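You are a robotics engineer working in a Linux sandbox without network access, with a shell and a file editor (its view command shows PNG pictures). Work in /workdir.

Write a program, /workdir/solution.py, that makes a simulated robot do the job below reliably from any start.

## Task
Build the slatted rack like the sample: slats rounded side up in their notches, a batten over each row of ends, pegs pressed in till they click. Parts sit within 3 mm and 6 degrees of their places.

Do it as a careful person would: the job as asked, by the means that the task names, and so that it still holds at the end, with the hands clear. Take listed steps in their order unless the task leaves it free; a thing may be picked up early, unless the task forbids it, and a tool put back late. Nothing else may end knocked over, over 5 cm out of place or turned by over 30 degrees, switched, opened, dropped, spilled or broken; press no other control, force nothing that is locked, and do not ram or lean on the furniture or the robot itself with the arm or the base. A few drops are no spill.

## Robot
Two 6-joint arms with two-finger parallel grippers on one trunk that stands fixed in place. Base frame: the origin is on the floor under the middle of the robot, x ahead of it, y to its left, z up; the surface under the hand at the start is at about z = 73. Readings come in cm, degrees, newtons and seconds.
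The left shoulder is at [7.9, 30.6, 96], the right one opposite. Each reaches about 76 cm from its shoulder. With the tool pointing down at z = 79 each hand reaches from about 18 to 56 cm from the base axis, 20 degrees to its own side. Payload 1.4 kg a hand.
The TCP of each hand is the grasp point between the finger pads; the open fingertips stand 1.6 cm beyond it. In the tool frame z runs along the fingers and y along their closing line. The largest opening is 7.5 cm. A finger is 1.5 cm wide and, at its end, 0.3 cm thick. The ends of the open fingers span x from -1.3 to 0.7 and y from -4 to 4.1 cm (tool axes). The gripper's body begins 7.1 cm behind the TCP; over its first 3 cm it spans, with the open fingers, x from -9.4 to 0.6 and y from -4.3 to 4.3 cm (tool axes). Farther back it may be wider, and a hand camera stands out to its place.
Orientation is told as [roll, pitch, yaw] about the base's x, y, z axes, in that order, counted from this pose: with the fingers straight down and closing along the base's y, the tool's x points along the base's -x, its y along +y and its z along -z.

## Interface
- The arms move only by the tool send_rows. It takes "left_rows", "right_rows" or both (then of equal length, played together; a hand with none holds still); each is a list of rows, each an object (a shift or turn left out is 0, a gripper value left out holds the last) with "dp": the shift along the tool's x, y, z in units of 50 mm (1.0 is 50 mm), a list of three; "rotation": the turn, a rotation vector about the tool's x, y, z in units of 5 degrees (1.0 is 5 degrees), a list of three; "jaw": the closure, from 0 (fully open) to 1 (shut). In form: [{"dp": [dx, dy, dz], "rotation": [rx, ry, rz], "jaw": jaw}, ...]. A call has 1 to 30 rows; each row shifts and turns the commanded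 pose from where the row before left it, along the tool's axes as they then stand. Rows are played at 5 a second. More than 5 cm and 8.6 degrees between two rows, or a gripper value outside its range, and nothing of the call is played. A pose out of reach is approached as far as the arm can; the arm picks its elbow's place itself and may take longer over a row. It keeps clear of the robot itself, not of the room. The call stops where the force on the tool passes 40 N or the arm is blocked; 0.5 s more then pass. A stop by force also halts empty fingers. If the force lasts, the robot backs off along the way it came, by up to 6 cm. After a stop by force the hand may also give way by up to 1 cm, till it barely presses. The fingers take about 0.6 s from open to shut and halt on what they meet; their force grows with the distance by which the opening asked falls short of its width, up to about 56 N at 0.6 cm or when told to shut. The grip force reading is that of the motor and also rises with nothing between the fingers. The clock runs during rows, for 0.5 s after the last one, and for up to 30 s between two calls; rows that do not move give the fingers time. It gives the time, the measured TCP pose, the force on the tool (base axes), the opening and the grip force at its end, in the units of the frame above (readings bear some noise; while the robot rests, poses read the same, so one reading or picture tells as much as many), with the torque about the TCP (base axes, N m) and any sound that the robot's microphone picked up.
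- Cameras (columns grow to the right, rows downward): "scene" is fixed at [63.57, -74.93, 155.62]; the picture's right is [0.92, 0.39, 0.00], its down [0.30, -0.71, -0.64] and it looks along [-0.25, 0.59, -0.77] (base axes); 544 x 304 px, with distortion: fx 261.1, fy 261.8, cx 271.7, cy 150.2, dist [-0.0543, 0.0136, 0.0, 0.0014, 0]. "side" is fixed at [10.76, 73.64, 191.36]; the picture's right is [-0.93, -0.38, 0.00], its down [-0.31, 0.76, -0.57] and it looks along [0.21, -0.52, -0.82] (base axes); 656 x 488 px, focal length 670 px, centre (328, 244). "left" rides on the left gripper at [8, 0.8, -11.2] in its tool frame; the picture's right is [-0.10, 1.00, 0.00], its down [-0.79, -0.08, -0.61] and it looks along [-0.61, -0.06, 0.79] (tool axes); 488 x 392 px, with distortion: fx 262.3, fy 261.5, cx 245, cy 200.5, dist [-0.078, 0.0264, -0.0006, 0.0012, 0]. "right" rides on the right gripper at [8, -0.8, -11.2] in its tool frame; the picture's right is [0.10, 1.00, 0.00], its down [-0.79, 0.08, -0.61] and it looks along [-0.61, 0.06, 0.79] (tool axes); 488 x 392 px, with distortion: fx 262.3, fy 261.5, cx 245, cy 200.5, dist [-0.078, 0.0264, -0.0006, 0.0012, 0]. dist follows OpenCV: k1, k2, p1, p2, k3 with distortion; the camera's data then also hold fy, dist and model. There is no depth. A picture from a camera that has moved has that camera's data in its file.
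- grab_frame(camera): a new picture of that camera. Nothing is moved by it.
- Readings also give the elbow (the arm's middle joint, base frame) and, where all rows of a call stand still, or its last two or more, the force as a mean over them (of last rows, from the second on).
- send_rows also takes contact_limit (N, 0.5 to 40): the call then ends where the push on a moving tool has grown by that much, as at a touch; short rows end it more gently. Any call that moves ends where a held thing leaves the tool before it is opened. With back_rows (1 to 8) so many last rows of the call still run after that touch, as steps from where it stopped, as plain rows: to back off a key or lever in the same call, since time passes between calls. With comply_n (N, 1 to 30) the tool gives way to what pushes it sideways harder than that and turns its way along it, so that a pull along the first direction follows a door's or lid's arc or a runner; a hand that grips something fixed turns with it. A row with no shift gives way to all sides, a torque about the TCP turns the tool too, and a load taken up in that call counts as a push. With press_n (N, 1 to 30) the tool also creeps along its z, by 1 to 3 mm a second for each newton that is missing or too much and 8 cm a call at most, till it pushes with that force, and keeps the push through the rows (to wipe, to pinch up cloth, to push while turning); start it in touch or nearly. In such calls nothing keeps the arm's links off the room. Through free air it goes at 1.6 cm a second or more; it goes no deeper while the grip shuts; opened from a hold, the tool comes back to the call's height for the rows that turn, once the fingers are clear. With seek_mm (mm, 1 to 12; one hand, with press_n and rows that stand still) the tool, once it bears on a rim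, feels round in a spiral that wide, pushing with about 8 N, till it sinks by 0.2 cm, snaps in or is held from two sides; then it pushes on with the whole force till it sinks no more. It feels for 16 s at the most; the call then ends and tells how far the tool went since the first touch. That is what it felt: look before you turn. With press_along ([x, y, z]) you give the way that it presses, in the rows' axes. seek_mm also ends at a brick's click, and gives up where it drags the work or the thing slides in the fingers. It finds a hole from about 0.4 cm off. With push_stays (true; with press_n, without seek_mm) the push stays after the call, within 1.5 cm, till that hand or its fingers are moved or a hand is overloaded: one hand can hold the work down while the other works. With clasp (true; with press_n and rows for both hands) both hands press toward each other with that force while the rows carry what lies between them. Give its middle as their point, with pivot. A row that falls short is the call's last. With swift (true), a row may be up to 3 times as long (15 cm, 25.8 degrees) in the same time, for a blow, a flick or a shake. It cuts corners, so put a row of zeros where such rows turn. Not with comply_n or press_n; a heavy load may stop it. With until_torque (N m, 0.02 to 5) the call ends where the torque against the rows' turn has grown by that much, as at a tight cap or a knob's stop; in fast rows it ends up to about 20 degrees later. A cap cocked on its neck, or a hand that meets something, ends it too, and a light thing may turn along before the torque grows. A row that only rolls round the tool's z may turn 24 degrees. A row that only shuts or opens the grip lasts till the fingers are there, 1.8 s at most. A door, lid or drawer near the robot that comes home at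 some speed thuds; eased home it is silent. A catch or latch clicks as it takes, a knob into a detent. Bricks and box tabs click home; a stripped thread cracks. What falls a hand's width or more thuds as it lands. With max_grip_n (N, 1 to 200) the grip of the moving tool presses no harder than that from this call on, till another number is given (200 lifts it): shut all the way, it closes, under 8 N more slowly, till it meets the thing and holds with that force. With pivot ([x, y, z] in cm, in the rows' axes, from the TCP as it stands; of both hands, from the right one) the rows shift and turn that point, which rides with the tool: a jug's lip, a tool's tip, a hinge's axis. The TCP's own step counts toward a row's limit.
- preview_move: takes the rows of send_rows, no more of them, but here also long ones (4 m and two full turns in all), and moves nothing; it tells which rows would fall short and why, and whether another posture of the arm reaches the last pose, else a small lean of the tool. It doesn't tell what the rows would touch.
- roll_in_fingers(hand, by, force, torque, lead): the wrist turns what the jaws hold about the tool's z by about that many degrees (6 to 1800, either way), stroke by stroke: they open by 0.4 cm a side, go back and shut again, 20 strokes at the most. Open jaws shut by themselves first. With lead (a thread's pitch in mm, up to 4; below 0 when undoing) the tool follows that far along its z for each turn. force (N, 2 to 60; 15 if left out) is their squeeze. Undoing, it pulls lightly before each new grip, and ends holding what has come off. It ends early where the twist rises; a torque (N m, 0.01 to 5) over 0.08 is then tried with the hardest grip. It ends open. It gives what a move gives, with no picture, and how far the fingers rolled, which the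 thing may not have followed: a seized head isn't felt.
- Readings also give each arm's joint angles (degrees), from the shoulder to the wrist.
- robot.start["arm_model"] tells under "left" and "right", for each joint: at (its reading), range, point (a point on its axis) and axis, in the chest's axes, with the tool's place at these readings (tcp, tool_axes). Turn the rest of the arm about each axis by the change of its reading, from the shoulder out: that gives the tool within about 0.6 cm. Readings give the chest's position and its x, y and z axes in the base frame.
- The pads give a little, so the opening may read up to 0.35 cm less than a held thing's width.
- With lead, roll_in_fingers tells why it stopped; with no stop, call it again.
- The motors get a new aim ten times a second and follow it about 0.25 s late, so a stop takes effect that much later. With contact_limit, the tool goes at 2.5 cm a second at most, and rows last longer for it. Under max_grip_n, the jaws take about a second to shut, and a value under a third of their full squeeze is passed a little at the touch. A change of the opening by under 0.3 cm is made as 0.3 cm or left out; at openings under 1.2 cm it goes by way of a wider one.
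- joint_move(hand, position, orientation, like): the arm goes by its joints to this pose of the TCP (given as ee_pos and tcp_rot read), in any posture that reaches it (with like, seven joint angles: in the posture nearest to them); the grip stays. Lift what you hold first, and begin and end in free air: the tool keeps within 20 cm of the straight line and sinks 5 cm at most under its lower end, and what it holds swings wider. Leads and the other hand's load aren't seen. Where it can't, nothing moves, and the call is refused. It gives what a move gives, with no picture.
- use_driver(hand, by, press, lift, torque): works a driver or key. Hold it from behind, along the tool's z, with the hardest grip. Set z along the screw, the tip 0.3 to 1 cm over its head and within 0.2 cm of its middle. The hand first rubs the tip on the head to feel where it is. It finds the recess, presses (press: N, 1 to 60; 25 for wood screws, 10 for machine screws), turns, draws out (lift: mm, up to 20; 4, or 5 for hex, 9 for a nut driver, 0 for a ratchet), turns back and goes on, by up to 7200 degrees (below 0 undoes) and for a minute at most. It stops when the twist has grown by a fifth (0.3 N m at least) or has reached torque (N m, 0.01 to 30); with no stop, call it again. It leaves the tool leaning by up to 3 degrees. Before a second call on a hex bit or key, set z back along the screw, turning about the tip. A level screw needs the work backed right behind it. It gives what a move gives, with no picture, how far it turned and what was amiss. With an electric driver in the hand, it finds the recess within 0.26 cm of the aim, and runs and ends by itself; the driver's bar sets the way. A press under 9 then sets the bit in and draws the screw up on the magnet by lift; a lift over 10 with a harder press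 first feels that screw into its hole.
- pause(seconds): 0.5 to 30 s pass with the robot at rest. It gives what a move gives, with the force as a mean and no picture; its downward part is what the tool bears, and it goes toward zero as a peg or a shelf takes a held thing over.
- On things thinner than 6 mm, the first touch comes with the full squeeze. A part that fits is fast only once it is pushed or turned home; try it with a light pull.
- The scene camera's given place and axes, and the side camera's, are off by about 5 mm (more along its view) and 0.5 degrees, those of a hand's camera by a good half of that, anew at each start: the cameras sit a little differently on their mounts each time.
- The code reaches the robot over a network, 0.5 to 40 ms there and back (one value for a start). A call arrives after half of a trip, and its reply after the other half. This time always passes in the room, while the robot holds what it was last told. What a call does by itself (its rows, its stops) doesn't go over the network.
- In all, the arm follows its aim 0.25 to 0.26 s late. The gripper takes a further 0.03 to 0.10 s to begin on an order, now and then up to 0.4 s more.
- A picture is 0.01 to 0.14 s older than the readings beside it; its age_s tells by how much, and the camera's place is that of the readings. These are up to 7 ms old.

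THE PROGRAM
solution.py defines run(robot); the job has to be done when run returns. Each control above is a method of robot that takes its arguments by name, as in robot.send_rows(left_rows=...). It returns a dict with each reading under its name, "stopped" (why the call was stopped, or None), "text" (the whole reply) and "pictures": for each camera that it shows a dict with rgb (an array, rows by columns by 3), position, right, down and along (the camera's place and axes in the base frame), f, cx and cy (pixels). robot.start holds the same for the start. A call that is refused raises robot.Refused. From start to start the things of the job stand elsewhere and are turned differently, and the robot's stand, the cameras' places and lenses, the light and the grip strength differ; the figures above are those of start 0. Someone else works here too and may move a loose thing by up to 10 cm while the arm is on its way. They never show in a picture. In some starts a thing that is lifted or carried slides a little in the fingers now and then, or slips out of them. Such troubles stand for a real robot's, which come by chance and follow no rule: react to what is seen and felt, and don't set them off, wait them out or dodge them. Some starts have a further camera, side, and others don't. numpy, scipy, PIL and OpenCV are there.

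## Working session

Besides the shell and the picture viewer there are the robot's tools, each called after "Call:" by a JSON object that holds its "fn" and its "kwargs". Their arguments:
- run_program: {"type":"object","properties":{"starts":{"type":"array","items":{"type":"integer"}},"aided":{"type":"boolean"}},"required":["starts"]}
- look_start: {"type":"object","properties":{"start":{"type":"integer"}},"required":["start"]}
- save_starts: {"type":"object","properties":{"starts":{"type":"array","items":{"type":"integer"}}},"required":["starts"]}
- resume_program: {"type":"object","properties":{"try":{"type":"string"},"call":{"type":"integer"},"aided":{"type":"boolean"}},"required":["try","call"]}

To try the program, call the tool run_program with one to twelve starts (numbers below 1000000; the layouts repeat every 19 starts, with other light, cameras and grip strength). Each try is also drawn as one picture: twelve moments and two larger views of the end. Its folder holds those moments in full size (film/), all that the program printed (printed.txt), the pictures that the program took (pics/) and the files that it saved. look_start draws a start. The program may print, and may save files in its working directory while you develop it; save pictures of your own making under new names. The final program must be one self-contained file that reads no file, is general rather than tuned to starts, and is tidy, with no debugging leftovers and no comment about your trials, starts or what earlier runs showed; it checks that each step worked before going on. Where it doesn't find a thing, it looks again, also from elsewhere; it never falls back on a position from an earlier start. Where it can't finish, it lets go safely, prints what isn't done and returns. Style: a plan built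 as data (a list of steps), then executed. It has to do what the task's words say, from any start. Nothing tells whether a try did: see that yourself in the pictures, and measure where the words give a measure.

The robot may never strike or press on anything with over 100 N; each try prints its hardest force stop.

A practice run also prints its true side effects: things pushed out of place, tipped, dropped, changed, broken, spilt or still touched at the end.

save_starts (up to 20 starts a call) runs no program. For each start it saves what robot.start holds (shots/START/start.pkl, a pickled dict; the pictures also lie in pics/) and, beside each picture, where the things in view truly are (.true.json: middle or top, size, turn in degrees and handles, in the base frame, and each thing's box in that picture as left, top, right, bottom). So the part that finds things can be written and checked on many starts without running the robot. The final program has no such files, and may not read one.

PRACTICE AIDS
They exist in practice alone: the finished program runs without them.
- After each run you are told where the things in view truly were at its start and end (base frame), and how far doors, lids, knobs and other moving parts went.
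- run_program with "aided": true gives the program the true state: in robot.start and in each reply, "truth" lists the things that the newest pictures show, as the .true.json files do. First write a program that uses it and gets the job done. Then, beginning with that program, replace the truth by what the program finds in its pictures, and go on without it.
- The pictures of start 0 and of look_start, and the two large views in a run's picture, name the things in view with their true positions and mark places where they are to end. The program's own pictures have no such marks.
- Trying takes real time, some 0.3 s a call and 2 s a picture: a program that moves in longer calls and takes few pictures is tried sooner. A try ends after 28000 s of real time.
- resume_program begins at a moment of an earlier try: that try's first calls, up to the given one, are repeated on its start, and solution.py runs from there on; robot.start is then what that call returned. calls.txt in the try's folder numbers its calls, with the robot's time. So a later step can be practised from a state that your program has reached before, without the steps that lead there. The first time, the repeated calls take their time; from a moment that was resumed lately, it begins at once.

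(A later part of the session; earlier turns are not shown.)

```bash
cd /workdir && cat src/d_arm.py
```

```text
# ---------------------------------------------------------------- the arms

class Chain:
    """The kinematics of one arm, as its motors tell them."""

    def __init__(self, model, chest):
        used = [0, 1, 3, 4, 5, 6]
        self.home = np.radians(model["at"])[used]
        self.limits = np.radians(model["range"])[used].T
        self.points = apply(chest, np.array(model["point"])[used])
        axes = np.array(model["axis"])[used] @ chest[:3, :3].T
        self.axes = axes / norm(axes, axis=1, keepdims=True)
        self.tool = chest @ pose(squared_up(np.array(model["tool_axes"]).T), model["tcp"])
        self.screws = np.zeros((6, 4, 4))
        for screw, point, axis in zip(self.screws, self.points, self.axes):
            screw[:3, :3], screw[:3, 3] = np.cross(np.eye(3), axis), np.cross(point, axis)

    def links(self, q):
        angle = (q - self.home)[:, None, None]
        steps = np.eye(4) + np.sin(angle) * self.screws
        steps += (1 - np.cos(angle)) * (self.screws @ self.screws)
        return np.array(list(itertools.accumulate(steps, np.matmul)))

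    def forward(self, q):
        return self.links(q)[-1] @ self.tool

    def jacobian(self, q):
        """The tool's pose and how it shifts and turns with each joint."""
        links = self.links(q)
        tool = links[-1] @ self.tool
        axes = (links[:, :3, :3] @ self.axes[:, :, None])[..., 0]
        points = (links[:, :3, :3] @ self.points[:, :, None])[..., 0] + links[:, :3, 3]
        return tool, np.vstack([np.cross(axes, tool[:3, 3] - points).T, axes.T])

    def solve(self, target, q):
        """The joint angles for a pose, sought from q, and by how much they miss it."""
        weight = np.array([1, 1, 1, 15, 15, 15])
        for _ in range(30):
            tool, jacobian = self.jacobian(q)
            rotation = cv2.Rodrigues(target[:3, :3] @ tool[:3, :3].T)[0][:, 0]
            error = np.r_[target[:3, 3] - tool[:3, 3], rotation] * weight
            jacobian = jacobian * weight[:, None]
            step = np.linalg.solve(jacobian.T @ jacobian + 0.3 * np.eye(6), jacobian.T @ error)
            last, q = q, np.clip(q + step * min(1, 0.4 / (abs(step).max() + 1e-12)), *self.limits)
            if abs(q - last).max() < 2e-5:
                break
        return q, norm(error)


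class Errors:
    """How the true joints and camera differ from the readings: learnt from pictures."""

    DOUBT = np.r_[np.radians([0.6, 0.6, 0.6, 2, 2, 3]),      # joint offsets
                  0.3, 0.3, 0.3, np.radians([0.4] * 3),      # camera mount
                  np.radians([0.05, 0.08, 0.3, 0.1])]        # give of three joints, play of the first
    USUAL = np.r_[np.zeros(12), np.radians([0.06, 0.06, 0.35, -0.15])]

    def __init__(self, chain, mount):
        self.chain, self.given_mount, self.values = chain, mount, self.USUAL

    def weight_torques(self, q):
        links = self.chain.links(q)
        points = (links[:, :3, :3] @ self.chain.points[:, :, None])[..., 0] + links[:, :3, 3]
        axis = links[1, :3, :3] @ self.chain.axes[1]
        hand = apply(links[-1] @ self.chain.tool, (-3, 0, -8))
        centres = np.array([points[1] + points[2], points[2] + points[3], points[3] + hand]) / 2
        centres, weights = np.vstack([centres, hand]), np.array([14, 10, 8, 9]) / 100
        lever = np.cross((0, 0, -1), axis)
        signs = self.chain.axes[1:4] @ self.chain.axes[1]
        return signs * [weights[i:] @ (centres[i:] - points[i + 1]) @ lever for i in range(3)]

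    def joint_errors(self, q, drive, values):
        errors = values[:6].copy()
        errors[1:4] += values[12:15] * self.weight_torques(q)
        errors[0] += values[15] * drive
        return errors

    def tool(self, q, drive=0.0, values=None):
        values = self.values if values is None else values
        return self.chain.forward(q + self.joint_errors(q, drive, values))

    def mount(self, values=None):
        return self.given_mount @ twist((self.values if values is None else values)[6:12])


FRICTION = np.radians([0.25, 0.75, 0.55, 0.42, 0.42, 0.38])
STIFFNESS = np.array([8000, 8000, 8000, 1000, 1000, 1000])       # N cm per radian
BRISK, EASY, SLOW = 1.0, 0.5, 0.12


def within(tolerance, one, other, points):
    """Whether the points of a body agree between two poses, to a tolerance for each axis."""
    return norm((apply(one, points) - apply(other, points)) / tolerance, axis=1).max() < 1


class Arm:
    """One arm: its readings (q), its commanded joint angles (aim) and what it holds (load)."""

    def __init__(self, robot, side):
        start = robot.start
        self.robot, self.side, self.sign = robot, side, 1 if side == "left" else -1
        chest = pose(squared_up(np.array(start["chest axes"]).T), start["chest position"])
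        self.chain = Chain(start["arm_model"][side], chest)
        self.q, self.drive = self.chain.home, 0.0
        self.read(start)
        mount = inverse(self.chain.forward(self.q)) @ camera_pose(start["pictures"][side])
        self.errors = Errors(self.chain, mount)
        self.aim, self.lead = None, np.array([-FRICTION, FRICTION])
        self.load, self.hold = None, None

    def read(self, reply):
        angles = Rotation.from_euler("xyz", reply[f"{self.side}_tcp_rot"], degrees=True)
        self.note_tool(pose(angles.as_matrix(), reply[f"{self.side}_ee_pos"]) @ FINGERS_DOWN)
        self.opening, self.reply = reply[f"{self.side}_opening"], reply

    def note_tool(self, tool):
        """Takes a reading of the tool; drive tells on which side the first joint's play lies."""
        last, self.q = self.q, self.chain.solve(tool, self.q)[0]
        self.drive = np.clip(self.drive + (self.q[0] - last[0]) / -Errors.USUAL[15], -1, 1)

    @property
    def tool(self):
        return self.errors.tool(self.q, self.drive)

    def joints_for(self, target):
        """The readings at which the tool is truly at a pose, or None if it is out of reach."""
        offset = apply(target, (-4.4, 0, -16.6)) - self.chain.points[0]
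        bearing = np.arctan2(offset[1], offset[0])
        ahead = target @ FINGERS_DOWN
        roll = (bearing - np.arctan2(-ahead[0, 1], ahead[1, 1]) + np.pi) % (2 * np.pi) - np.pi
        if norm(offset[:2]) > 62 or abs(roll) > 2.4:
            return None
        q, miss = self.chain.solve(target, np.array([bearing, 0.5, 1.6, 0.8, np.pi / 2, roll]))
        q = q - self.errors.joint_errors(q, 0, self.errors.values)
        return q if miss < 0.02 and self.slack(q) > 0 else None

    def slack(self, q):
        """How many degrees the joints are from their limits and the elbow from being straight."""
        low, high = self.chain.limits
        return np.degrees(min(*(q - low), *(high - q), (q[2] - 0.27) / 2)) - 3

    def send(self, rows, **options):
        self.read(self.robot.send_rows(**{f"{self.side}_rows": rows}, **options))
        if self.reply["stopped"] or "out of reach" in self.reply["text"]:
            self.aim = None
            raise Setback(f"{self.side} arm stopped: {self.reply['stopped'] or 'out of reach'}")

    def play(self, aims, pace, opening=None):
        """Takes the command through these joint angles, easing into and out of each."""
        rows, limits = [], np.array([4, 0.14]) * pace
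        for last, aim in zip([self.aim, *aims], aims):
            for count in itertools.count(1):
                shares = (1 - np.cos(np.linspace(0, np.pi, count + 1))) / 2
                poses = [self.chain.forward(last + (aim - last) * share) for share in shares]
                steps = np.array([untwist(inverse(a) @ b) for a, b in zip(poses, poses[1:])])
                if (norm(steps.reshape(-1, 2, 3), axis=2) < limits).all():
                    break
            rows += [{"dp": list(s[:3] / 5), "rotation": list(np.degrees(s[3:]) / 5)} for s in steps]
        if opening is not None:
            rows[0]["jaw"] = 1 - opening / FULL_OPENING
        self.aim = aims[-1]
        for i in range(0, len(rows), 30):
            self.send(rows[i:i + 30])

    def reach(self, goals, pace, opening=None, touching=False):
        """Leads the joints to these goals in turn, commanding them beyond by what friction holds.

        What they then still lack teaches the lead for next time, unless the hand touches a thing.
        """
        play = self.errors.values[15] * np.eye(6)[0]
        aims, last, drive = [], self.q, self.drive
        for goal in goals:
            way = np.clip((goal - last - play * drive) / 0.001, -1, 1)
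            drive += abs(way[0]) * (np.sign(way[0]) - drive)
            lead = self.lead.mean(0) + way * (self.lead[1] - self.lead[0]) / 2
            aims += [last + lead, goal - play * drive + lead]
            last = goal - play * drive
        self.play(aims, pace, opening)
        if not touching:
            lack = np.clip(last - self.q, -0.01, 0.01)
            self.lead += lack * (0.45 + 0.15 * np.array([-way, way]))

    def move(self, targets, pace=SLOW, **options):
        """Moves the tool through poses that lie a few centimetres apart at the most."""
        goals = [self.joints_for(target) for target in targets]
        if any(goal is None for goal in goals):
            raise Setback(f"the {self.side} arm does not reach")
        self.reach(goals, pace, **options)

    def settle(self, target, points, tolerance):
        """Moves on to a pose till these points (in tool axes) read within the tolerance."""
        for _ in range(4):
            if not within(tolerance, self.tool, target, points):
                self.move([target])

    def push(self, q, force):
        """Commands the joints beyond q by what it takes to push with a force."""
        torques = self.chain.jacobian(q)[1][:3].T @ force
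        lead = self.lead.mean(0) + np.tanh(torques / STIFFNESS / FRICTION) * FRICTION
        self.play([q + lead + torques / STIFFNESS], 0.2)

    def grip(self, opening, **options):
        still = {"dp": [0, 0, 0]}
        self.send([{**still, "jaw": 1 - opening / FULL_OPENING}, still, still], **options)

    def go_by_joints(self, tool):
        """Moves through free air to a pose as it reads, after which the command is known."""
        angles = Rotation.from_matrix((tool @ FINGERS_DOWN)[:3, :3]).as_euler("xyz", degrees=True)
        self.read(self.robot.joint_move(hand=self.side, position=list(tool[:3, 3]),
                                        orientation=list(angles),
                                        like=self.reply[f"{self.side}_joint angles"]))
        self.aim = self.chain.solve(tool, self.q)[0]

    def back_off(self):
        """After a stop: rises into free air and takes up the command anew."""
        self.send([{"dp": list(self.tool[2, :3] * 0.2)}] * 4)
        self.go_by_joints(self.chain.forward(self.q))

    def look(self):
        picture = self.robot.grab_frame(camera=self.side)["pictures"][self.side]
        self.note_tool(camera_pose(picture) @ inverse(self.errors.given_mount))
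        return Sight(self, picture)


class Sight(View):
    """A hand camera's view, with the readings that it was taken at."""

    def __init__(self, arm, picture):
        super().__init__(picture, None)
        self.arm, self.q, self.drive, self.opening = arm, arm.q, arm.drive, arm.opening
        self.place()

    def place(self):
        self.tool, mount = self.arm.errors.tool(self.q, self.drive), self.arm.errors.mount()
        self.pose = self.tool @ mount
        hand = finger_solids(self.opening, FINGER) + [PALM]
        self.hidden = self.cover([apply(inverse(mount), solid) for solid in hand])
```

```bash
cd /workdir && cat src/e_bench.py
```

```text
# ---------------------------------------------------------------- the bench

class Place:
    """Where a part belongs, in the frame's axes."""

    def __init__(self, name, kind, where):
        self.name, self.kind, self.pose = name, kind, where


SLAT_PLACES = [Place(f"slat {i + 1} from the right", kind, shift(0, y, NOTCH_FLOOR))
               for i, (kind, y) in enumerate(zip(PATTERN, NOTCH_Y))]
ROWS, SIDES = {"far": HOLE_X, "near": -HOLE_X}, {"right": -HOLE_Y, "left": HOLE_Y}
BATTEN_PLACES = [Place(f"{row} batten", "batten", shift(x, 0, FRAME_TOP) @ turn("z", 90))
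                 for row, x in ROWS.items()]
PEG_PLACES = [Place(f"{row} {side} peg", "peg",
                    shift(x, y, FRAME_TOP + BATTEN_TOP + PEG_HEAD) @ turn("y", 90))
              for row, x in ROWS.items() for side, y in SIDES.items()]
PLACES = SLAT_PLACES + BATTEN_PLACES + PEG_PLACES

TABLE_GUESS, WORK_AREA, CLUTTER_CELL, CLUTTER_HEIGHT = 73.0, ((12, 85), (-70, 70)), 0.5, 4.0
FRAME_BARS = [((x, -17.6, 0), (x + 2.8, 17.6, FRAME_TOP)) for x in (-10, 7.2)]
FRAME_BARS += [((-10, y, 0), (10, y + 2.55, FRAME_TOP)) for y in (-17.6, 15.05)]
SAMPLE = [((x, -21, 0), (35, 21, top)) for x, top in ((11.5, 7), (15, 13), (19, 25))]


def skin(low, high, gap=1.6):
    """Points all over the faces of a box."""
    points = box(*(np.linspace(a, b, int((b - a) / gap) + 2) for a, b in zip(low, high)))
    return points[(np.isclose(points, low) | np.isclose(points, high)).any(1)]


HAND_BODY = np.vstack([skin((-9.4, -4.4, -13), (0.6, 4.4, -7)), skin((-9, -3.5, -27), (0, 3.5, -13), 4),
                       skin((7, -2.2, -13.1), (9.8, 2.2, -10.3)), skin((1, -1, -13), (6, 1, -11))])
ONE_FINGER = Shape(finger_solids(0, FINGER)[:len(FINGER) - 1], (1, 1, 1), gap=0.6)


def finger_points(opening):
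    points = np.vstack([ONE_FINGER.points, ONE_FINGER.corners]) + (0, opening / 2, 0)
    return np.vstack([points, points * (1, -1, 1)])


class Room:
    """The obstacles on the bench as they stand now, but for those that are meant to be touched."""

    def __init__(self, bench, without=()):
        boxes = [(bench.frame.pose, *bounds) for bounds in FRAME_BARS + SAMPLE]
        boxes += [(thing.pose, thing.shape.corners.min(0), thing.shape.corners.max(0))
                  for thing in bench.things(without) if thing.kind != "frame"]
        poses, lows, highs = map(np.array, zip(*boxes))
        self.inverses = np.array([inverse(where) for where in poses])
        self.middles, self.halves = (highs + lows)[:, None] / 2, (highs - lows)[:, None] / 2
        self.table, self.clutter = bench.table, bench.clutter

    def clearance(self, points, table=True):
        """How far the nearest of these points is from an obstacle."""
        local = points @ self.inverses[:, :3, :3].transpose(0, 2, 1) + self.inverses[:, None, :3, 3]
        beyond = abs(local - self.middles) - self.halves
        boxes = (norm(beyond.clip(0), axis=2) + beyond.max(2).clip(None, 0)).min()
        cells = ((points[:, :2] - np.min(WORK_AREA, 1)) / CLUTTER_CELL).round().astype(int)
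        heights = points[:, 2] - self.table
        clutter = np.hypot(self.clutter[tuple(cells.clip(0, np.array(self.clutter.shape) - 1).T)],
                           (heights - CLUTTER_HEIGHT).clip(0)).min()
        return min(boxes, clutter, heights.min() if table else np.inf)

    def gap(self, tool, opening, load=None):
        """The clearance of a hand with what it holds."""
        points = finger_points(opening)
        if load:
            points = np.vstack([points, apply(load.pose, load.shape.points[::4])])
        return min(self.clearance(apply(tool, points)), self.clearance(apply(tool, HAND_BODY)) - 0.3)


class Bench:
    """All that is known of the work: the frame, the parts built into it and the loose ones."""

    def __init__(self, robot):
        self.arms = [Arm(robot, "right"), Arm(robot, "left")]
        self.frame, self.built, self.loose = None, {}, []
        self.table, self.outline, self.clutter = TABLE_GUESS, None, None

    def things(self, without=()):
        built = [Thing(place.kind, self.frame.pose @ where)
                 for place, where in self.built.items() if place not in without]
        return [thing for thing in (self.frame, *built, *self.loose) if thing and thing not in without]

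    def lying(self, kind, x, y, yaw):
        """A thing of this kind as it would lie on the table."""
        rest = shift(z=0.96) @ turn("y", 6) if kind == "peg" else np.eye(4)
        return Thing(kind, shift(x, y, self.table) @ turn("z", yaw) @ rest)


# ---------------------------------------------------------------- getting about

MARGIN = 1.5


def parked(arm):
    return hand_pose((28, 36 * arm.sign, 100))


def route(room, arm, start, end, opening, detours=5):
    """Joint angles that lead from start to end, with detours over whatever is in the way."""
    def gap(q):
        return room.gap(arm.errors.tool(q), opening, arm.load)

    path = np.linspace(start, end, 3 + int(abs(end - start).max() / 0.04))
    gaps = np.array([gap(q) for q in path])
    if gaps.min() > min(MARGIN, gaps[0], gaps[-1]) - 0.3:
        return [end]
    tool = arm.errors.tool(path[gaps.argmin()])
    inward = np.r_[arm.chain.points[0, :2] - tool[:2, 3], 0]
    for length, share in itertools.product((2, 4, 6, 9, 12, 16, 20) if detours else (), (0, 0.5, 1)):
        via = arm.joints_for(shift(*length * (share * inward / norm(inward) + (0, 0, 1))) @ tool)
        if via is not None and gap(via) > MARGIN + 1:
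            return (route(room, arm, start, via, opening, detours - 1)
                    + route(room, arm, via, end, opening, detours - 1))
    raise Setback(f"no free way for the {arm.side} arm")


def travel(bench, arm, target, opening=None):
    """Takes an arm to a pose in free air, after parking the other one."""
    for other in bench.arms:
        if other is not arm and norm(other.tool[:3, 3] - parked(other)[:3, 3]) > 8:
            way = route(Room(bench), other, other.q, other.joints_for(parked(other)), other.opening)
            other.reach(way, BRISK)
    goal = arm.joints_for(target)
    if goal is None:
        raise Setback(f"the {arm.side} arm does not reach")
    way = route(Room(bench), arm, arm.q, goal, max(arm.opening, opening or 0))
    arm.reach(way, EASY if arm.load else BRISK, opening)


# ---------------------------------------------------------------- taking stock

LOOKOUTS = [[((26, 40, 100), 10, 0), ((42, 44, 98), 10, 12), ((40, 14, 98), -10, 12), ((26, 12, 100), -10, 0)],
            [((24, 52, 97), 35, 8), ((40, 30, 100), 0, 15), ((36, 2, 99), -30, 15), ((20, 22, 97), -25, 0)]]
GAUGING = [((-12, 8, 13), 0, 15), ((-10, 14, 10), -25, 45), ((-8, 16, 13), -70, 15), ((-6, 20, 17), -35, 5)]
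FIT_FLOOR = np.r_[[0.03] * 3, np.radians([0.12] * 3)]


def sided(arm, position, yaw, lean):
    """A pose that is given for the left hand, mirrored for the right one."""
    return hand_pose(np.multiply(position, (1, arm.sign, 1)), yaw * arm.sign, lean)


def look_around(bench, lookouts):
    sights = []
    for arm in bench.arms:
        for lookout in lookouts:
            arm.reach([arm.joints_for(sided(arm, *lookout))], BRISK, opening=0)
            sights.append(arm.look())
        arm.reach([arm.joints_for(parked(arm))], BRISK)
    return sights


def weigh(sight, seen, floor):
    """A sighting for the calibration: the thing's pose in camera axes and the weights of it."""
    spread = np.linalg.inv(seen.certainty + 1e-6 * np.eye(6)) + np.diag(floor ** 2)
    return sight, seen.kind, inverse(sight.pose) @ seen.pose, np.linalg.cholesky(np.linalg.inv(spread)).T


def calibrate(bench, sightings):
    """Finds the errors of the arms, and the frame's pose, with which all sightings agree."""
    start = shift(*bench.frame.centre[:2], TABLE_GUESS) @ turn("z", heading(bench.frame.pose))

    def unpack(x):
        values = Errors.USUAL + x[4:].reshape(2, -1) * Errors.DOUBT
        return dict(zip(bench.arms, values)), start @ twist([*x[:3], 0, 0, x[3]])

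    def misfit(x):
        values, frame = unpack(x)
        parts = [x[2:3], x[4:]]
        for sight, kind, seen, weights in sightings:
            errors, own = sight.arm.errors, values[sight.arm]
            thing = inverse(errors.tool(sight.q, sight.drive, own)) @ frame if kind == "frame" else np.eye(4)
            parts.append(weights @ untwist(inverse(errors.mount(own) @ seen) @ thing))
        return np.concatenate(parts)

    guess = [(arm.errors.values - Errors.USUAL) / Errors.DOUBT for arm in bench.arms]
    best = least_squares(misfit, np.r_[np.zeros(4), np.ravel(guess)], loss="soft_l1", f_scale=2.5, max_nfev=8)
    values, bench.frame.pose = unpack(best.x)
    bench.table = bench.frame.centre[2]
    for arm in bench.arms:
        arm.errors.values = values[arm]


def find_frame(bench, sights):
    """Looks for the frame in each sight by itself; gives the sightings."""
    sightings, best = [], 0
    for sight in sights:
        for x, y, yaw, _ in spot([sight], "frame", [], bench.table + 2.5, ((30, 75), (-30, 30)), 1):
            guess = bench.lying("frame", x, y, yaw)
            seen = fit([sight], guess, [], (1, 1, 1, 3, 3, 3), 10)
            if seen.score > 0.5:
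                sightings.append(weigh(sight, seen, FIT_FLOOR))
            if seen.score > max(best, 0.5):
                bench.frame, best = seen, seen.score
    if not sightings:
        raise Setback("the frame is not to be seen")
    return sightings


def gauge_arms(bench, sightings):
    """Calibrates both arms from close looks at the frame and at their own fingertips."""
    calibrate(bench, sightings)
    for arm in bench.arms:
        for spot_near_frame in GAUGING:
            target = shift(*bench.frame.centre) @ sided(arm, *spot_near_frame)
            if arm.joints_for(target) is None or Room(bench).gap(target, FULL_OPENING) < 3:
                continue
            travel(bench, arm, target, FULL_OPENING)
            sight = arm.look()
            frame = fit([sight], bench.frame, [], (1, 1, 1, 3, 3, 3), 14)
            sight.hidden = sight.cover([])
            tips = fit([sight], Thing("fingertips", sight.tool), [], (0.3, 0.3, 0.3, 0.4, 0.4, 0.4), 14)
            sightings += [weigh(sight, seen, FIT_FLOOR * looseness)
                          for seen, looseness in ((frame, 1), (tips, 2)) if seen.score > 0.55]
            calibrate(bench, sightings)
        if sum(sight.arm is arm and kind == "frame" for sight, kind, *_ in sightings) < 3:
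            raise Setback(f"the {arm.side} camera sees too little of the frame")


def best_fit(sights, thing, others, doubt, reach):
    """A thing as it is fitted in the better of the two sights that show it best."""
    def merit(sight):
        corners = apply(inverse(sight.pose) @ thing.pose, thing.shape.corners)
        return sight.shows(corners).mean() ** 3 / norm(corners.mean(0))

    fits = [fit([sight], thing, others, doubt, reach) for sight in sorted(sights, key=merit)[-2:]]
    return max(fits, key=lambda seen: seen.score)


def lying_doubt(kind, slip):
    """How far a thing on the table may be from where it is thought to be."""
    return slip, slip, 0.3, 0.7, 6 if kind == "peg" else 0.7, 10 * slip


def list_built_parts(bench, sights):
    """Fits the frame anew, and each part that is in or near its place."""
    frame = best_fit(sights, bench.frame, bench.things([bench.frame, *bench.loose]), (1, 1, 0.1, 0.3, 0.3, 3), 7)
    if frame.score < 0.45:
        find_frame(bench, sights)
        frame = bench.frame
    bench.frame = bench.lying("frame", *frame.centre[:2], heading(frame.pose))
    for place in PLACES:
        guess = Thing(place.kind, bench.frame.pose @ bench.built.pop(place, place.pose))
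        seen = best_fit(sights, guess, bench.things(bench.loose), (0.2, 0.2, 0.2, 1, 1, 1), 4)
        note("built", name=place.name, score=seen.score)
        if seen.score > 0.5:
            bench.built[place] = inverse(bench.frame.pose) @ seen.pose


def list_loose_parts(bench, sights):
    bench.loose = []
    for kind in ("batten", "green slat", "pale slat", "peg"):
        wanted = sum(place.kind == kind and place not in bench.built for place in PLACES)
        found = []
        for x, y, yaw, likelihood in spot(sights, kind, bench.things(), bench.table + 0.8, WORK_AREA, 2 * wanted):
            seen = best_fit(sights, bench.lying(kind, x, y, yaw), bench.things(), lying_doubt(kind, 1), 7)
            found.append((likelihood * (0.5 + seen.score), seen))
            note("spotted", kind=kind, x=x, y=y, yaw=yaw, likelihood=likelihood, score=seen.score)
        found.sort(key=lambda entry: -entry[0])
        bench.loose += [seen for merit, seen in found[:wanted] if merit > 0.6]


def chart_clutter(bench, sights):
    """Maps how far each spot of the table is from anything coloured that is not a known part."""
    grid = floor_grid(WORK_AREA, CLUTTER_CELL, bench.table + 1.5)
    charts = np.array([chart(sight, norm(sight.hues(sight.image) - TABLE_HUE, axis=2) - 0.45, grid, bench.things()) for sight in sights])
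    coloured = ((charts > 0).sum(0) > 2 * (charts < 0).sum(0)).astype(np.uint8)
    coloured = cv2.morphologyEx(coloured, cv2.MORPH_OPEN, np.ones((4, 4), np.uint8))
    bench.clutter = cv2.distanceTransform(1 - coloured, cv2.DIST_L2, 3) * CLUTTER_CELL


def take_stock(bench, wanted=PLACES):
    """Looks the table over, from other places too if need be, till the wanted parts are found."""
    sights = []
    for lookouts in LOOKOUTS:
        sights += look_around(bench, lookouts)
        if bench.outline is None:
            bench.clutter = np.full((1, 1), np.inf)
            gauge_arms(bench, find_frame(bench, sights))
            for sight in sights:
                sight.place()
        list_built_parts(bench, sights)
        list_loose_parts(bench, sights)
        chart_clutter(bench, sights)
        if bench.outline is None:
            corners = np.vstack([apply(thing.pose, thing.shape.corners) for thing in bench.things()])
            bench.outline = ConvexHull(corners[:, :2]).equations
        if len(bench.loose) + len(bench.built) == len(PLACES):
            return
```

```bash
cd /workdir && cat src/f_steps.py src/g_plan.py
```

```text
# ---------------------------------------------------------------- taking and putting down

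HOVER, SPARE, TIPS = 4.5, 1.3, np.array([(0, 0, 1.6), (3, 0, 1.6), (0, 3, 1.6)])


class Grip:
    """A way to take a thing off the table: how far along it, from which end and how leant."""

    def __init__(self, along, flip, lean, height, cost):
        self.along, self.flip, self.lean, self.height, self.cost = along, flip, lean, height, cost

    def tool(self, thing):
        tool = hand_pose((0, 0, 0), heading(thing.pose) + self.flip, self.lean)
        lowest = apply(tool, ONE_FINGER.corners)[:, 2].min()
        pad = apply(thing.pose @ turn("z", self.flip), (self.along, 0, 0))
        tool[:3, 3] = pad - apply(tool, (-0.2, 0, 0.9))
        tool[2, 3] = apply(thing.pose, thing.shape.corners)[:, 2].min() + self.height - lowest
        return tool


SLAT_GRIPS = [Grip(along, flip, lean, 0.1, abs(along + 4) + abs(lean - 22) / 5)
              for along in (-4, -5, -7.5) for flip in (0, 180) for lean in (12, 22, 32, 42, 50)]
GRIPS = {"green slat": SLAT_GRIPS, "pale slat": SLAT_GRIPS,
         "batten": [Grip(-10.5, flip, lean, 0.2, abs(lean - 20) / 10)
                    for flip in (0, 180) for lean in (10, 20, 30, 40)],
         "peg": [Grip(0, flip, lean, 0.1, abs(lean + 39) / 10 if flip else 4 + abs(lean) / 10)
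                 for flip in (0, 180) for lean in (-39, -30, -10, 10, 30)]}


def above(where, height=HOVER):
    return shift(z=height) @ where


def cheapest(options):
    """The option with the least cost (its first entry), or None if none is possible."""
    return min((option for option in options if option[0] < np.inf), key=lambda o: o[0], default=None)


def strain(arm, room, tool, opening):
    """How awkward a pose is for an arm; infinite if the arm cannot get there."""
    q = arm.joints_for(tool)
    if q is None:
        return np.inf
    body = room.clearance(apply(tool, HAND_BODY))
    fingers = room.clearance(apply(tool, finger_points(opening)), table=False)
    if body < 0.4 or fingers < 0.1 or arm.joints_for(above(tool)) is None:
        return np.inf
    return max(0, 10 - arm.slack(q)) + 2 * max(0, 1 - body) + 4 * max(0, 0.4 - fingers)


def takes(room, thing, ways):
    """Those of the ways (cost, arm, grip) in which a thing can be taken, with their whole cost."""
    for cost, arm, grip in ways:
        cost += strain(arm, room, grip.tool(thing), WIDTH[thing.kind] + SPARE)
        if cost < np.inf:
            yield cost, arm, grip


def see_loose(bench, arm, thing, slip):
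    """Looks at a loose thing and notes where it lies."""
    seen = fit([arm.look()], thing, bench.things([thing]), lying_doubt(thing.kind, slip), 20 if slip > 0.3 else 7)
    if seen.score < 0.4:
        raise Setback(f"the {thing.kind} is not where it was")
    thing.pose = seen.pose


def pick(bench, arm, thing, grip):
    width = WIDTH[thing.kind]
    travel(bench, arm, above(grip.tool(thing)), width + SPARE)
    see_loose(bench, arm, thing, 0.7)
    arm.move([above(grip.tool(thing), 2.4)], EASY)
    see_loose(bench, arm, thing, 0.3)
    arm.settle(above(grip.tool(thing), 0.5), TIPS, 0.2)
    arm.move([grip.tool(thing)], touching=True)
    arm.grip(0)
    if not width - 0.5 < arm.opening < width + 0.2:
        arm.grip(width + SPARE)
        raise Setback(f"the fingers missed the {thing.kind}")
    bench.loose.remove(thing)
    held = inverse(arm.tool) @ thing.pose
    held[1] = 0, np.sign(held[1, 1]), 0, 0
    arm.load, arm.hold = Thing(thing.kind, pose(squared_up(held[:3, :3]), held[:3, 3])), grip
    arm.move([above(arm.tool, 1), above(arm.tool)], 0.3)
    see_load(bench, arm, arm.look(), settled=False)


def see_load(bench, arm, sight, settled=True):
    """Notes how the load lies in the fingers, seeking farther if it seems to have slid."""
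    held, others = Thing(arm.load.kind, sight.tool @ arm.load.pose), bench.things()
    tilt = 8 if held.kind == "peg" else 3
    seen = fit([sight], held, others, (0.1, 0.03, 0.1, 0.3, tilt / 6, 0.1), 4) if settled else held
    if seen.score < 0.6:
        seen = max(seen, fit([sight], held, others, (0.3, 0.1, 0.3, 1, tilt, 0.7), 10), key=lambda t: t.score)
    if seen.score < 0.3:
        raise Setback(f"the {held.kind} is not to be seen in the fingers")
    arm.load.pose = inverse(sight.tool) @ seen.pose


def let_go(arm, spare=SPARE):
    """Opens the fingers and lifts them clear; gives the load as it then lies."""
    thing = Thing(arm.load.kind, arm.tool @ arm.load.pose)
    arm.load = None
    arm.grip(WIDTH[thing.kind] + spare)
    arm.move([above(arm.tool, 1.8), above(arm.tool)], 0.3, touching=True)
    return thing


def put_down(bench, arm, spot):
    tool = arm.hold.tool(spot)
    depth = bench.table - apply(tool @ arm.load.pose, arm.load.shape.corners)[:, 2].min()
    travel(bench, arm, above(tool, HOVER + max(depth, 0)))
    arm.move([above(tool, max(depth, 0) + 0.6)], 0.3)
    arm.move([above(tool, max(depth - 0.1, 0))], touching=True)
    bench.loose.append(let_go(arm))


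def free_spots(bench, room, kind, near):
    """A thing of this kind laid in turn at each free spot of the table, the nearest first."""
    spots = floor_grid(WORK_AREA, 4, 1).reshape(-1, 3)
    spots = spots[(spots @ bench.outline.T).max(1) < -3, :2]
    for (x, y), yaw in itertools.product(sorted(spots, key=lambda spot: norm(spot - near[:2])),
                                         range(0, 360 if kind == "peg" else 180, 30)):
        thing = bench.lying(kind, x, y, yaw)
        points = apply(thing.pose, thing.shape.points[::4])
        on_table = (np.c_[points[:, :2], np.ones(len(points))] @ bench.outline.T).max() < 0
        in_frame = (abs(apply(inverse(bench.frame.pose), thing.centre)[:2]) < FRAME_HALF).all()
        if on_table and not in_frame and room.clearance(points, table=False) > 2.5:
            yield thing


def lay_handier(bench, thing, wanted):
    """Lays a thing so that one of the wanted ways takes it, or else between the two arms."""
    room = Room(bench, [thing])
    ways = list(takes(room, thing, [(grip.cost, arm, grip) for grip in GRIPS[thing.kind] for arm in bench.arms]))
    ways = sorted(ways, key=lambda way: way[0])[:6]
    front = apply(bench.frame.pose, (-FRAME_HALF[0] - 5, 0, 0))
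    options = []
    for number, spot in enumerate(free_spots(bench, room, thing.kind, front)):
        then = cheapest(takes(room, spot, wanted))
        first = cheapest(takes(room, spot, ways)) if then or not options else None
        if first:
            options.append((first[0] + (then[0] if then else 100), *first[1:], spot))
        if len(options) > 6 or number > 500:
            break
    if not options:
        raise Setback(f"the {thing.kind} is out of reach")
    _, arm, grip, spot = cheapest(options)
    note("relay", side=arm.side, costs=[round(o[0], 1) for o in options], lean=grip.lean, flip=grip.flip, to=spot.centre, yaw=heading(spot.pose), number=number)
    pick(bench, arm, thing, grip)
    put_down(bench, arm, spot)


def best_seat(bench, arm, room, seats, load):
    """The seat (of the pairs of cost and pose) to which an arm best brings a load."""
    return cheapest((cost + strain(arm, room, bench.frame.pose @ seat @ inverse(load.pose), WIDTH[load.kind]), seat)
                    for cost, seat in seats)


def fetch(bench, kind, seats):
    """Takes a part so that one of the seats is in reach, laying it handier first if need be."""
    for _ in range(4):
        options, wanted = [], {}
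        parts = sorted((thing for thing in bench.loose if thing.kind == kind), key=lambda t: t.centre[1])
        for rank, thing in enumerate(parts):
            room, wanted[thing] = Room(bench, [thing]), []
            for grip, arm in itertools.product(GRIPS[kind], bench.arms):
                seat = best_seat(bench, arm, room, seats, Thing(kind, inverse(grip.tool(thing)) @ thing.pose))
                wanted[thing] += [(grip.cost + seat[0], arm, grip)] if seat else []
            way = cheapest(takes(room, thing, wanted[thing]))
            if way:
                note("fetch", side=way[1].side, cost=way[0], along=way[2].along, lean=way[2].lean)
                pick(bench, way[1], thing, way[2])
                seat = best_seat(bench, way[1], Room(bench), seats, way[1].load)
                if not seat:
                    raise Setback(f"the {kind} lies badly in the fingers")
                return way[1], seat[1]
        if not parts or not wanted[parts[-1]]:
            raise Setback(f"no {kind} can be brought to its place")
        lay_handier(bench, parts[-1], sorted(wanted[parts[-1]], key=lambda way: way[0])[:4])
    raise Setback(f"no {kind} lies handy")


# ---------------------------------------------------------------- working by eye

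def held_things(sight):
    load = sight.arm.load
    return [Thing(load.kind, sight.tool @ load.pose)] if load else []


def see_frame(bench, sight):
    others = bench.things([bench.frame]) + held_things(sight)
    seen = fit([sight], bench.frame, others, (0.4, 0.4, 0.25, 0.5, 0.5, 1), 10)
    if seen.score < 0.3:
        raise Setback("the frame is not where it was")
    bench.frame.pose = seen.pose


def see_built(bench, sight, place, doubt, reach=10):
    """Notes how a part lies on the frame."""
    guess = Thing(place.kind, bench.frame.pose @ bench.built[place])
    seen = fit([sight], guess, bench.things([place]) + held_things(sight), doubt, reach)
    if seen.score < 0.3:
        raise Setback(f"the {place.name} is not to be seen")
    bench.built[place] = inverse(bench.frame.pose) @ seen.pose


def watch(bench, arm):
    """Looks at the frame and the load together; gives the load's pose in the frame's axes."""
    sight = arm.look()
    see_frame(bench, sight)
    see_load(bench, arm, sight)
    return inverse(bench.frame.pose) @ sight.tool @ arm.load.pose


def holding_at(bench, arm, where):
    """The tool's pose when its load is at a pose in the frame's axes."""
    return bench.frame.pose @ where @ inverse(arm.load.pose)


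def steer(bench, arm, where, points, tolerance):
    """Brings these points of the load to where they belong, by eye."""
    for _ in range(3):
        now = watch(bench, arm)
        note("steer", miss=apply(now, points) - apply(where, points))
        if within(tolerance, now, where, points):
            return
        arm.settle(holding_at(bench, arm, where), apply(arm.load.pose, points), 0.8 * np.array(tolerance))


# ---------------------------------------------------------------- the slats

SLAT_ENDS, NOTCH_DEPTH = box((-SLAT_HALF, SLAT_HALF), [0], [0]), FRAME_TOP - NOTCH_FLOOR


def seat_slat(bench, place):
    """Dips the near end into its notch, draws it against the wall and lowers the far end."""
    if place in bench.built:
        return
    arm, seat = fetch(bench, place.kind, [(0, above(place.pose, 0.4) @ turn("z", flip)) for flip in (0, 180)])

    def slat(ahead, near, far):
        slope = turn("y", np.degrees((near - far) / (2 * SLAT_HALF)))
        return shift(ahead, 0, (near + far) / 2) @ place.pose @ slope @ pose(seat[:3, :3])

    start = slat(0.4, NOTCH_DEPTH + 0.4, NOTCH_DEPTH + 1.5)
    travel(bench, arm, holding_at(bench, arm, above(start, 1.5)))
    for _ in range(5):
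        steer(bench, arm, start, SLAT_ENDS, (0.35, 0.15, 0.3))
        way = slat(0.4, 0.5, NOTCH_DEPTH + 0.4), slat(-0.5, 0.5, NOTCH_DEPTH + 0.4), slat(-0.5, 0.35, 0.2)
        arm.move([holding_at(bench, arm, where) for where in way], touching=True)
        miss = apply(watch(bench, arm), SLAT_ENDS) - apply(slat(0, 0, 0), SLAT_ENDS)
        note("peck", miss=miss)
        if miss[:, 2].max() < NOTCH_DEPTH - 0.4:
            break
        arm.move([holding_at(bench, arm, where) for where in (way[0], start)], touching=True)
    else:
        raise Setback("the slat does not go into its notches")
    arm.move([holding_at(bench, arm, slat(0, 0.1, 0.1))], touching=True)
    let_go(arm, 0.5)
    bench.built[place] = place.pose
    sight = arm.look()
    see_frame(bench, sight)
    see_built(bench, sight, place, (0.2, 0.2, 0.3, 3, 2, 1))
    note("seated", miss=apply(bench.built[place], SLAT_ENDS) - apply(place.pose, SLAT_ENDS))


# ---------------------------------------------------------------- the battens

BATTEN_HOLES = box((-HOLE_Y, HOLE_Y), [0], [0])
FINGERTIP = Shape(finger_solids(0, FINGER[:2]), (1, 1, 1), gap=0.1)
PUSH_Y = 11.6                    # between the two outermost slats


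def batten_holes(bench, place):
    """Where the right and the left hole of a batten are, in the frame's axes."""
    holes = apply(bench.built[place], BATTEN_HOLES)
    return holes[holes[:, 1].argsort()]


def see_batten(bench, arm, place, slip):
    sight = arm.look()
    see_frame(bench, sight)
    see_built(bench, sight, place, (slip, slip, 0.05, 0.3, 0.1, 3 * slip), 20 if slip > 0.3 else 10)
    note("batten", miss=batten_holes(bench, place) - apply(place.pose, BATTEN_HOLES))


def touching_pose(point, way, yaw, lean):
    """The tool's pose when its shut fingertips, going this way, meet a point of a batten's side."""
    tool = hand_pose((0, 0, 0), yaw, lean)
    tips = apply(tool, FINGERTIP.corners[FINGERTIP.corners[:, 2] > 1])
    tip = tips[tips @ way > (tips @ way).max() - 0.2].mean(0)
    points = apply(tool, FINGERTIP.points) - tip
    overhang = (points[points[:, 2] < BATTEN_TOP / 2] @ way).max()
    return shift(*point - tip - overhang * way) @ tool


def next_push(bench, place):
    """The point, direction and length of the push that a batten needs most, in the frame's axes."""
    holes = batten_holes(bench, place) + (0, 0, BATTEN_TOP / 2)
    lack = apply(place.pose, BATTEN_HOLES) - holes
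    along = (holes[1] - holes[0]) / (2 * HOLE_Y)
    end = abs(lack[:, 0]).argmax()
    if abs(lack[end, 0]) < min(0.5, abs(lack[0, 1])):
        way = along * np.sign(lack[0, 1])
        return holes.mean(0) - BATTEN_HALF * way, way, abs(lack[0, 1])
    way = np.array([along[1], -along[0], 0]) * np.sign(lack[end, 0])
    side = holes[end] - way * WIDTH["batten"] / 2
    point = side + along * (np.sign(side[1]) * PUSH_Y - side[1]) / along[1]
    length = min(abs(lack[end, 0]), abs(lack[1 - end, 0]) + 2.5)
    return point, np.array([np.sign(way[0]), 0, 0]), length * (HOLE_Y + PUSH_Y) / (2 * HOLE_Y)


def push_batten(bench, place):
    room, (point, way, length) = Room(bench, [place]), next_push(bench, place)

    def stroke(yaw, lean):
        touch = touching_pose(point, way, yaw, lean)
        return [bench.frame.pose @ shift(*way * distance) @ touch for distance in (-0.7, length)]

    best = cheapest((sum(strain(arm, room, tool, 0) for tool in stroke(yaw, lean)) + abs(yaw) / 20 + lean / 20,
                     arm, yaw, lean)
                    for arm in bench.arms for yaw in (-30, -15, 0, 15, 30) for lean in (8, 20, 30, 40, 50))
    if not best:
        raise Setback(f"the {place.name} is out of reach")
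    _, arm, yaw, lean = best
    note("push", side=arm.side, cost=best[0], yaw=yaw, lean=lean, point=point, way=way, length=length)
    travel(bench, arm, above(stroke(yaw, lean)[0], 2.5), 0)
    see_batten(bench, arm, place, 0.2)
    again = next_push(bench, place)
    if norm(again[0] - point) < 1:
        point, way, length = again
        start, end = stroke(yaw, lean)
        arm.settle(start, TIPS[:1], 0.15)
        arm.move([blend(start, end, 1 - 0.05 / (length + 0.7))])
        before, after = batten_holes(bench, place), batten_holes(bench, place)
        shares = np.ones(2) if abs(way[1]) > 0.5 else (before[:, 1] * point[1] > 0) * 2 * HOLE_Y / (HOLE_Y + PUSH_Y)
        after += shares[:, None] * length * way
        bench.built[place] = shift(*after.mean(0)) @ turn("z", np.degrees(np.arctan2(*np.diff(after, axis=0)[0, 1::-1])))
        back = blend(end, start, 0.7 / (length + 0.7))
        arm.move([back, above(back, 2.5)], 0.3)
        see_batten(bench, arm, place, 0.5)


def lay_batten(bench, place):
    """Lays a batten across the frame as near to its place as the hand reaches, and pushes it home."""
    if place not in bench.built:
        shorts = np.arange(0, 13, 1.5) if place.pose[0, 3] > 0 else [0]
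        arm, seat = fetch(bench, "batten", [(short / 2, shift(-short, 0, 0.1) @ place.pose @ turn("z", flip))
                                            for short in shorts for flip in (0, 180)])
        travel(bench, arm, holding_at(bench, arm, above(seat, 2.5)))
        steer(bench, arm, above(seat, 0.4), BATTEN_HOLES, (0.2, 0.2, 0.4))
        arm.move([holding_at(bench, arm, above(seat, -0.2))], touching=True)
        let_go(arm)
        bench.built[place] = above(seat, -0.1)
        see_batten(bench, arm, place, 0.3)
    for pushes in range(24):
        tolerance = 0.3 if pushes < 14 else 0.45
        if abs(batten_holes(bench, place) - apply(place.pose, BATTEN_HOLES)).max() < tolerance:
            return
        push_batten(bench, place)
    raise Setback(f"the {place.name} does not come over its holes")


# ---------------------------------------------------------------- the pegs

PEG_POINT = np.array([(PEG_TIP, 0, 0)])
DECK = FRAME_TOP + BATTEN_TOP


def stand_peg(bench, place):
    """Leads a peg's tip into the batten's hole, draws that over the frame's hole and lowers it."""
    batten = min(BATTEN_PLACES, key=lambda other: abs(other.pose[0, 3] - place.pose[0, 3]))
    arm, seat = fetch(bench, "peg", [(0, above(place.pose, 0.9) @ turn("x", angle)) for angle in range(0, 360, 15)])
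    note("seat", yaw=heading(holding_at(bench, arm, seat) @ FINGERS_DOWN), q=np.degrees(arm.joints_for(holding_at(bench, arm, seat))))

    def peg(hole, depth):
        return pose(seat[:3, :3], (*hole[:2], DECK + PEG_TIP - depth))

    def depth_seen():
        tip = apply(watch(bench, arm), PEG_POINT)[0]
        note("tip", at=tip - (*socket[:2], DECK))
        return DECK - tip[2]

    socket = place.pose[:3, 3]
    travel(bench, arm, holding_at(bench, arm, peg(socket, -2.5)))
    for _ in range(6):
        see_batten(bench, arm, batten, 0.2)
        hole = batten_holes(bench, batten)[int(socket[1] > 0)]
        steer(bench, arm, peg(hole, -0.4), PEG_POINT, (0.15, 0.15, 0.25))
        arm.move([holding_at(bench, arm, peg(hole, 0.7))], touching=True)
        if depth_seen() > 0.3:
            arm.settle(holding_at(bench, arm, peg(socket, 0.7)), apply(arm.load.pose, PEG_POINT), (0.15, 0.15, 0.3))
            arm.move([holding_at(bench, arm, peg(socket, 2.2))], touching=True)
            if depth_seen() > BATTEN_TOP + 0.45:
                break
        arm.move([above(arm.tool, 1), holding_at(bench, arm, peg(hole, -1.2))], touching=True)
    else:
        raise Setback("the peg does not go into its hole")
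    bench.built[place] = inverse(bench.frame.pose) @ let_go(arm).pose


def see_peg(bench, arm, place):
    """Looks at a peg in its hole; gives how far its head stands off the batten."""
    sight = arm.look()
    see_frame(bench, sight)
    see_built(bench, sight, place, (0.5, 0.15, 0.15, 1, 2, 2), 20)
    note("peg", miss=bench.built[place][:3, 3] - place.pose[:3, 3])
    return bench.built[place][2, 3] - place.pose[2, 3]


def press_peg(bench, place):
    """Presses on a peg's head with shut fingers, harder and harder till it clicks."""
    room = Room(bench, [place])

    def pressing(yaw, lean):
        head = apply(bench.built[place], (-PEG_HEAD, 0, 0))
        return bench.frame.pose @ hand_pose(head, yaw, lean) @ shift(-0.45, 0, -1.6)

    best = cheapest((strain(arm, room, pressing(yaw, lean), 0) + abs(lean - 10) / 5 + abs(yaw) / 60, arm, yaw, lean)
                    for arm in bench.arms for yaw in range(-45, 46, 15) for lean in (10, 16, 22, 28, 35, 42))
    if not best:
        raise Setback(f"the {place.name} is out of reach")
    _, arm, yaw, lean = best
    note("press", side=arm.side, cost=best[0], yaw=yaw, lean=lean)
    travel(bench, arm, above(pressing(yaw, lean), 2.5), 0)
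    see_peg(bench, arm, place)
    arm.settle(above(pressing(yaw, lean), 0.3), TIPS[:1], (0.15, 0.15, 0.25))
    arm.move([above(pressing(yaw, lean), -0.3)], touching=True)
    clicked, q = False, arm.q
    for force in range(4, 37, 4):
        arm.push(q, np.array([0, 0, -force]))
        note("pushed", force=force, at=apply(inverse(bench.frame.pose) @ arm.tool, (0.45, 0, 1.6)) - place.pose[:3, 3])
        clicked = "click" in arm.reply["text"]
        if clicked:
            break
    arm.push(arm.q, np.zeros(3))
    arm.move([above(pressing(yaw, lean), 2.5)], 0.3, touching=True)
    see_peg(bench, arm, place)
    if not clicked:
        raise Setback(f"the {place.name} did not click")


def set_peg(bench, place):
    if place not in bench.built:
        stand_peg(bench, place)
    press_peg(bench, place)


# ---------------------------------------------------------------- the plan

def clear_hands(bench):
    """Lays down whatever is held and parks both arms."""
    for arm in bench.arms:
        if arm.aim is None:
            arm.back_off()
        if arm.load and arm.opening < WIDTH[arm.load.kind] - 0.5:
            arm.load = None
        if arm.tool[2, 3] < bench.table + 9:
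            arm.move([above(arm.tool, 3)], 0.3, touching=True)
        if arm.load:
            room = Room(bench)
            spots = free_spots(bench, room, arm.load.kind, arm.tool[:3, 3])
            put_down(bench, arm, next(spot for spot in spots if any(takes(room, spot, [(0, arm, arm.hold)]))))
    for arm in bench.arms:
        travel(bench, arm, parked(arm))


PLAN = ([(seat_slat, place) for place in SLAT_PLACES] + [(lay_batten, place) for place in BATTEN_PLACES]
        + [(set_peg, place) for place in PEG_PLACES])
```

```bash
cd /workdir && cat src/x_dev.py exp7.py tmp/log.py
```

```text
import pickle, time, traceback
LOG, SHOTS = [], [0]
def note(tag, **kw):
    LOG.append(dict(tag=tag, shot=SHOTS[0], **kw))
def dump():
    pickle.dump(LOG, open('log.pkl', 'wb'))
_look, _fit, _send, _reach = Arm.look, fit, Arm.send, Arm.reach
def look(self):
    s = _look(self); SHOTS[0] += 1; s.number = SHOTS[0]
    note('look', side=self.side, q=s.q, drive=s.drive, opening=s.opening, truth=self.reply.get('truth'))
    return s
def fit(views, thing, others, doubt, reach):
    seen = _fit(views, thing, others, doubt, reach); v = views[0]
    note('fit', number=v.number, side=v.arm.side, view=v.pose, mount=v.arm.errors.mount(), opening=v.opening, kind=thing.kind, guess=thing.pose, pose=seen.pose,
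         score=seen.score, certainty=seen.certainty, others=[(o.kind, o.pose) for o in others], doubt=doubt, reach=reach)
    return seen
def send(self, rows, **options):
    try: _send(self, rows, **options)
    finally:
        r = self.reply; text = [l for l in r['text'].split('\n') if not l.startswith(('left', 'right', 'chest', 'clock'))]
        note('send', side=self.side, rows=len(rows), clock=r['clock'], q=self.q, aim=self.aim, tool=self.tool, opening=self.opening, force=r[self.side + '_ft_force'], text=text, truth=r.get('truth'))
def reach(self, goals, pace, opening=None, touching=False):
    q0 = self.q; _reach(self, goals, pace, opening, touching)
    note('reach', side=self.side, q0=q0, goal=goals[-1], q=self.q, drive=self.drive, lead=self.lead.copy(), pace=pace, touching=touching, miss=self.tool[:3, 3] - self.errors.tool(goals[-1])[:3, 3])
Arm.look, Arm.send, Arm.reach = look, send, reach
def run(robot):
    note('start', start=robot.start)
    try: main(robot)
    except Exception: print(traceback.format_exc()[-1500:])
    finally: dump()
def main(robot):
    bench = Bench(robot)
    for arm in bench.arms:
        if arm.tool[2, 3] < 85: arm.back_off()
        arm.go_by_joints(parked(arm))
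    take_stock(bench)
    note('stock', table=bench.table, clutter=bench.clutter, things=[(t.kind, t.pose) for t in bench.things()], errors=[a.errors.values for a in bench.arms])
    print('loose', len(bench.loose), 'built', len(bench.built))
    setbacks = 0
    for step, place in PLAN:
        note('place', name=place.name); t0 = time.process_time()
        while True:
            try:
                step(bench, place); break
            except Setback as e:
                setbacks += 1; print('SETBACK', SHOTS[0], e); note('setback', why=str(e))
                if setbacks > 3: return
                clear_hands(bench); take_stock(bench)
        print(place.name, SHOTS[0], round(time.process_time() - t0), end='; ')
    clear_hands(bench)
"""python tmp/log.py RUN list FROM TO [tags] | show N N N ... [k=2 crop=..]"""
exec(open('/workdir/tmp/lib.py').read())
def note(*a,**k): pass
def load(run):
    d=sorted(glob.glob(f'runs/{run}*'))[0]; L=pickle.load(open(d+'/log.pkl','rb'))
    files=[f for f in sorted(glob.glob(d+'/pics/*.png'),key=lambda f:int(os.path.basename(f).split('_')[0])) if not os.path.basename(f).startswith('000_')]
    n=max(e['shot'] for e in L); return L,files[-n:] if n else []
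def picture(f):
    j=json.load(open(f[:-4]+'.json')); j['rgb']=cv2.imread(f)[:,:,::-1].copy(); return j
def view_of(e,files):
    v=View(picture(files[e['number']-1]),e['view']); Mi=inverse(e['mount'])
    if e['kind']!='fingertips': v.hidden=v.cover([apply(Mi,s) for s in finger_solids(e['opening'],FINGER)+[PALM]])
    return v
def d6(a,b): return untwist(inverse(a)@b)*[1,1,1,57.3,57.3,57.3]
def line(e):
    t=e['tag']
    if t=='fit': return f"fit {e['kind']} {e['score']:.2f} d{d6(e['guess'],e['pose'])} at {e['pose'][:3,3]}"
    if t=='send': return f"send {e['side']} {e['rows']} t{e['clock']} {e['tool'][:3,3]} o{e['opening']} F{e['force']} {e['text'] or ''}"
    if t=='reach': return f"reach {e['side']} miss{e['miss']} want{np.degrees(e['goal']-e['q0'])} lack{np.degrees(e['goal']-e['q'])} {'touch' if e['touching'] else ''}"
    if t in('look','start','stock'): return t
    return t+' '+' '.join(f"{k}={np.round(v,2).tolist() if isinstance(v,(np.ndarray,float)) else v}" for k,v in e.items() if k not in('tag','shot','grip','truth'))
if __name__=='__main__':
    L,files=load(sys.argv[1])
    if sys.argv[2]=='list':
        for e in L:
            if int(sys.argv[3])<=e['shot']<=int(sys.argv[4]) and (e['tag'] in sys.argv[5:] or (len(sys.argv)<6 and e['tag']!='look')): print(e['shot'],line(e))
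    else:
        opt=dict(k=1,crop=None,cols=3); ims=[]
        for a in sys.argv[3:]:
            if '=' in a: opt[a.split('=')[0]]=eval(a.split('=')[1])
        for a in sys.argv[3:]:
            if '=' in a: continue
            es=[e for e in L if e['tag']=='fit' and e['number']==int(a)]; last={}
            for e in es: last[e['kind']]=e
            if not es:
                im=cv2.resize(picture(files[int(a)-1])['rgb'],None,fx=opt['k'],fy=opt['k'],interpolation=cv2.INTER_CUBIC); c=opt['crop']; k=opt['k']
                ims.append(im[c[1]*k:c[3]*k,c[0]*k:c[2]*k] if c else im); continue
            v=view_of(es[0],files); things=[Thing(e['kind'],e['pose']) for e in last.values()]
            others=[Thing(k,p) for k,p in es[-1]['others'] if not any(k==t.kind and norm(p[:3,3]-t.centre)<1.5 for t in things)]
            im=draw(v,things,others,opt['k'],opt['crop'],True).copy(); cv2.putText(im,a,(5,20),0,.6,(255,255,255),2); ims.append(im)
        mosaic(ims,min(opt['cols'],len(ims)))
```

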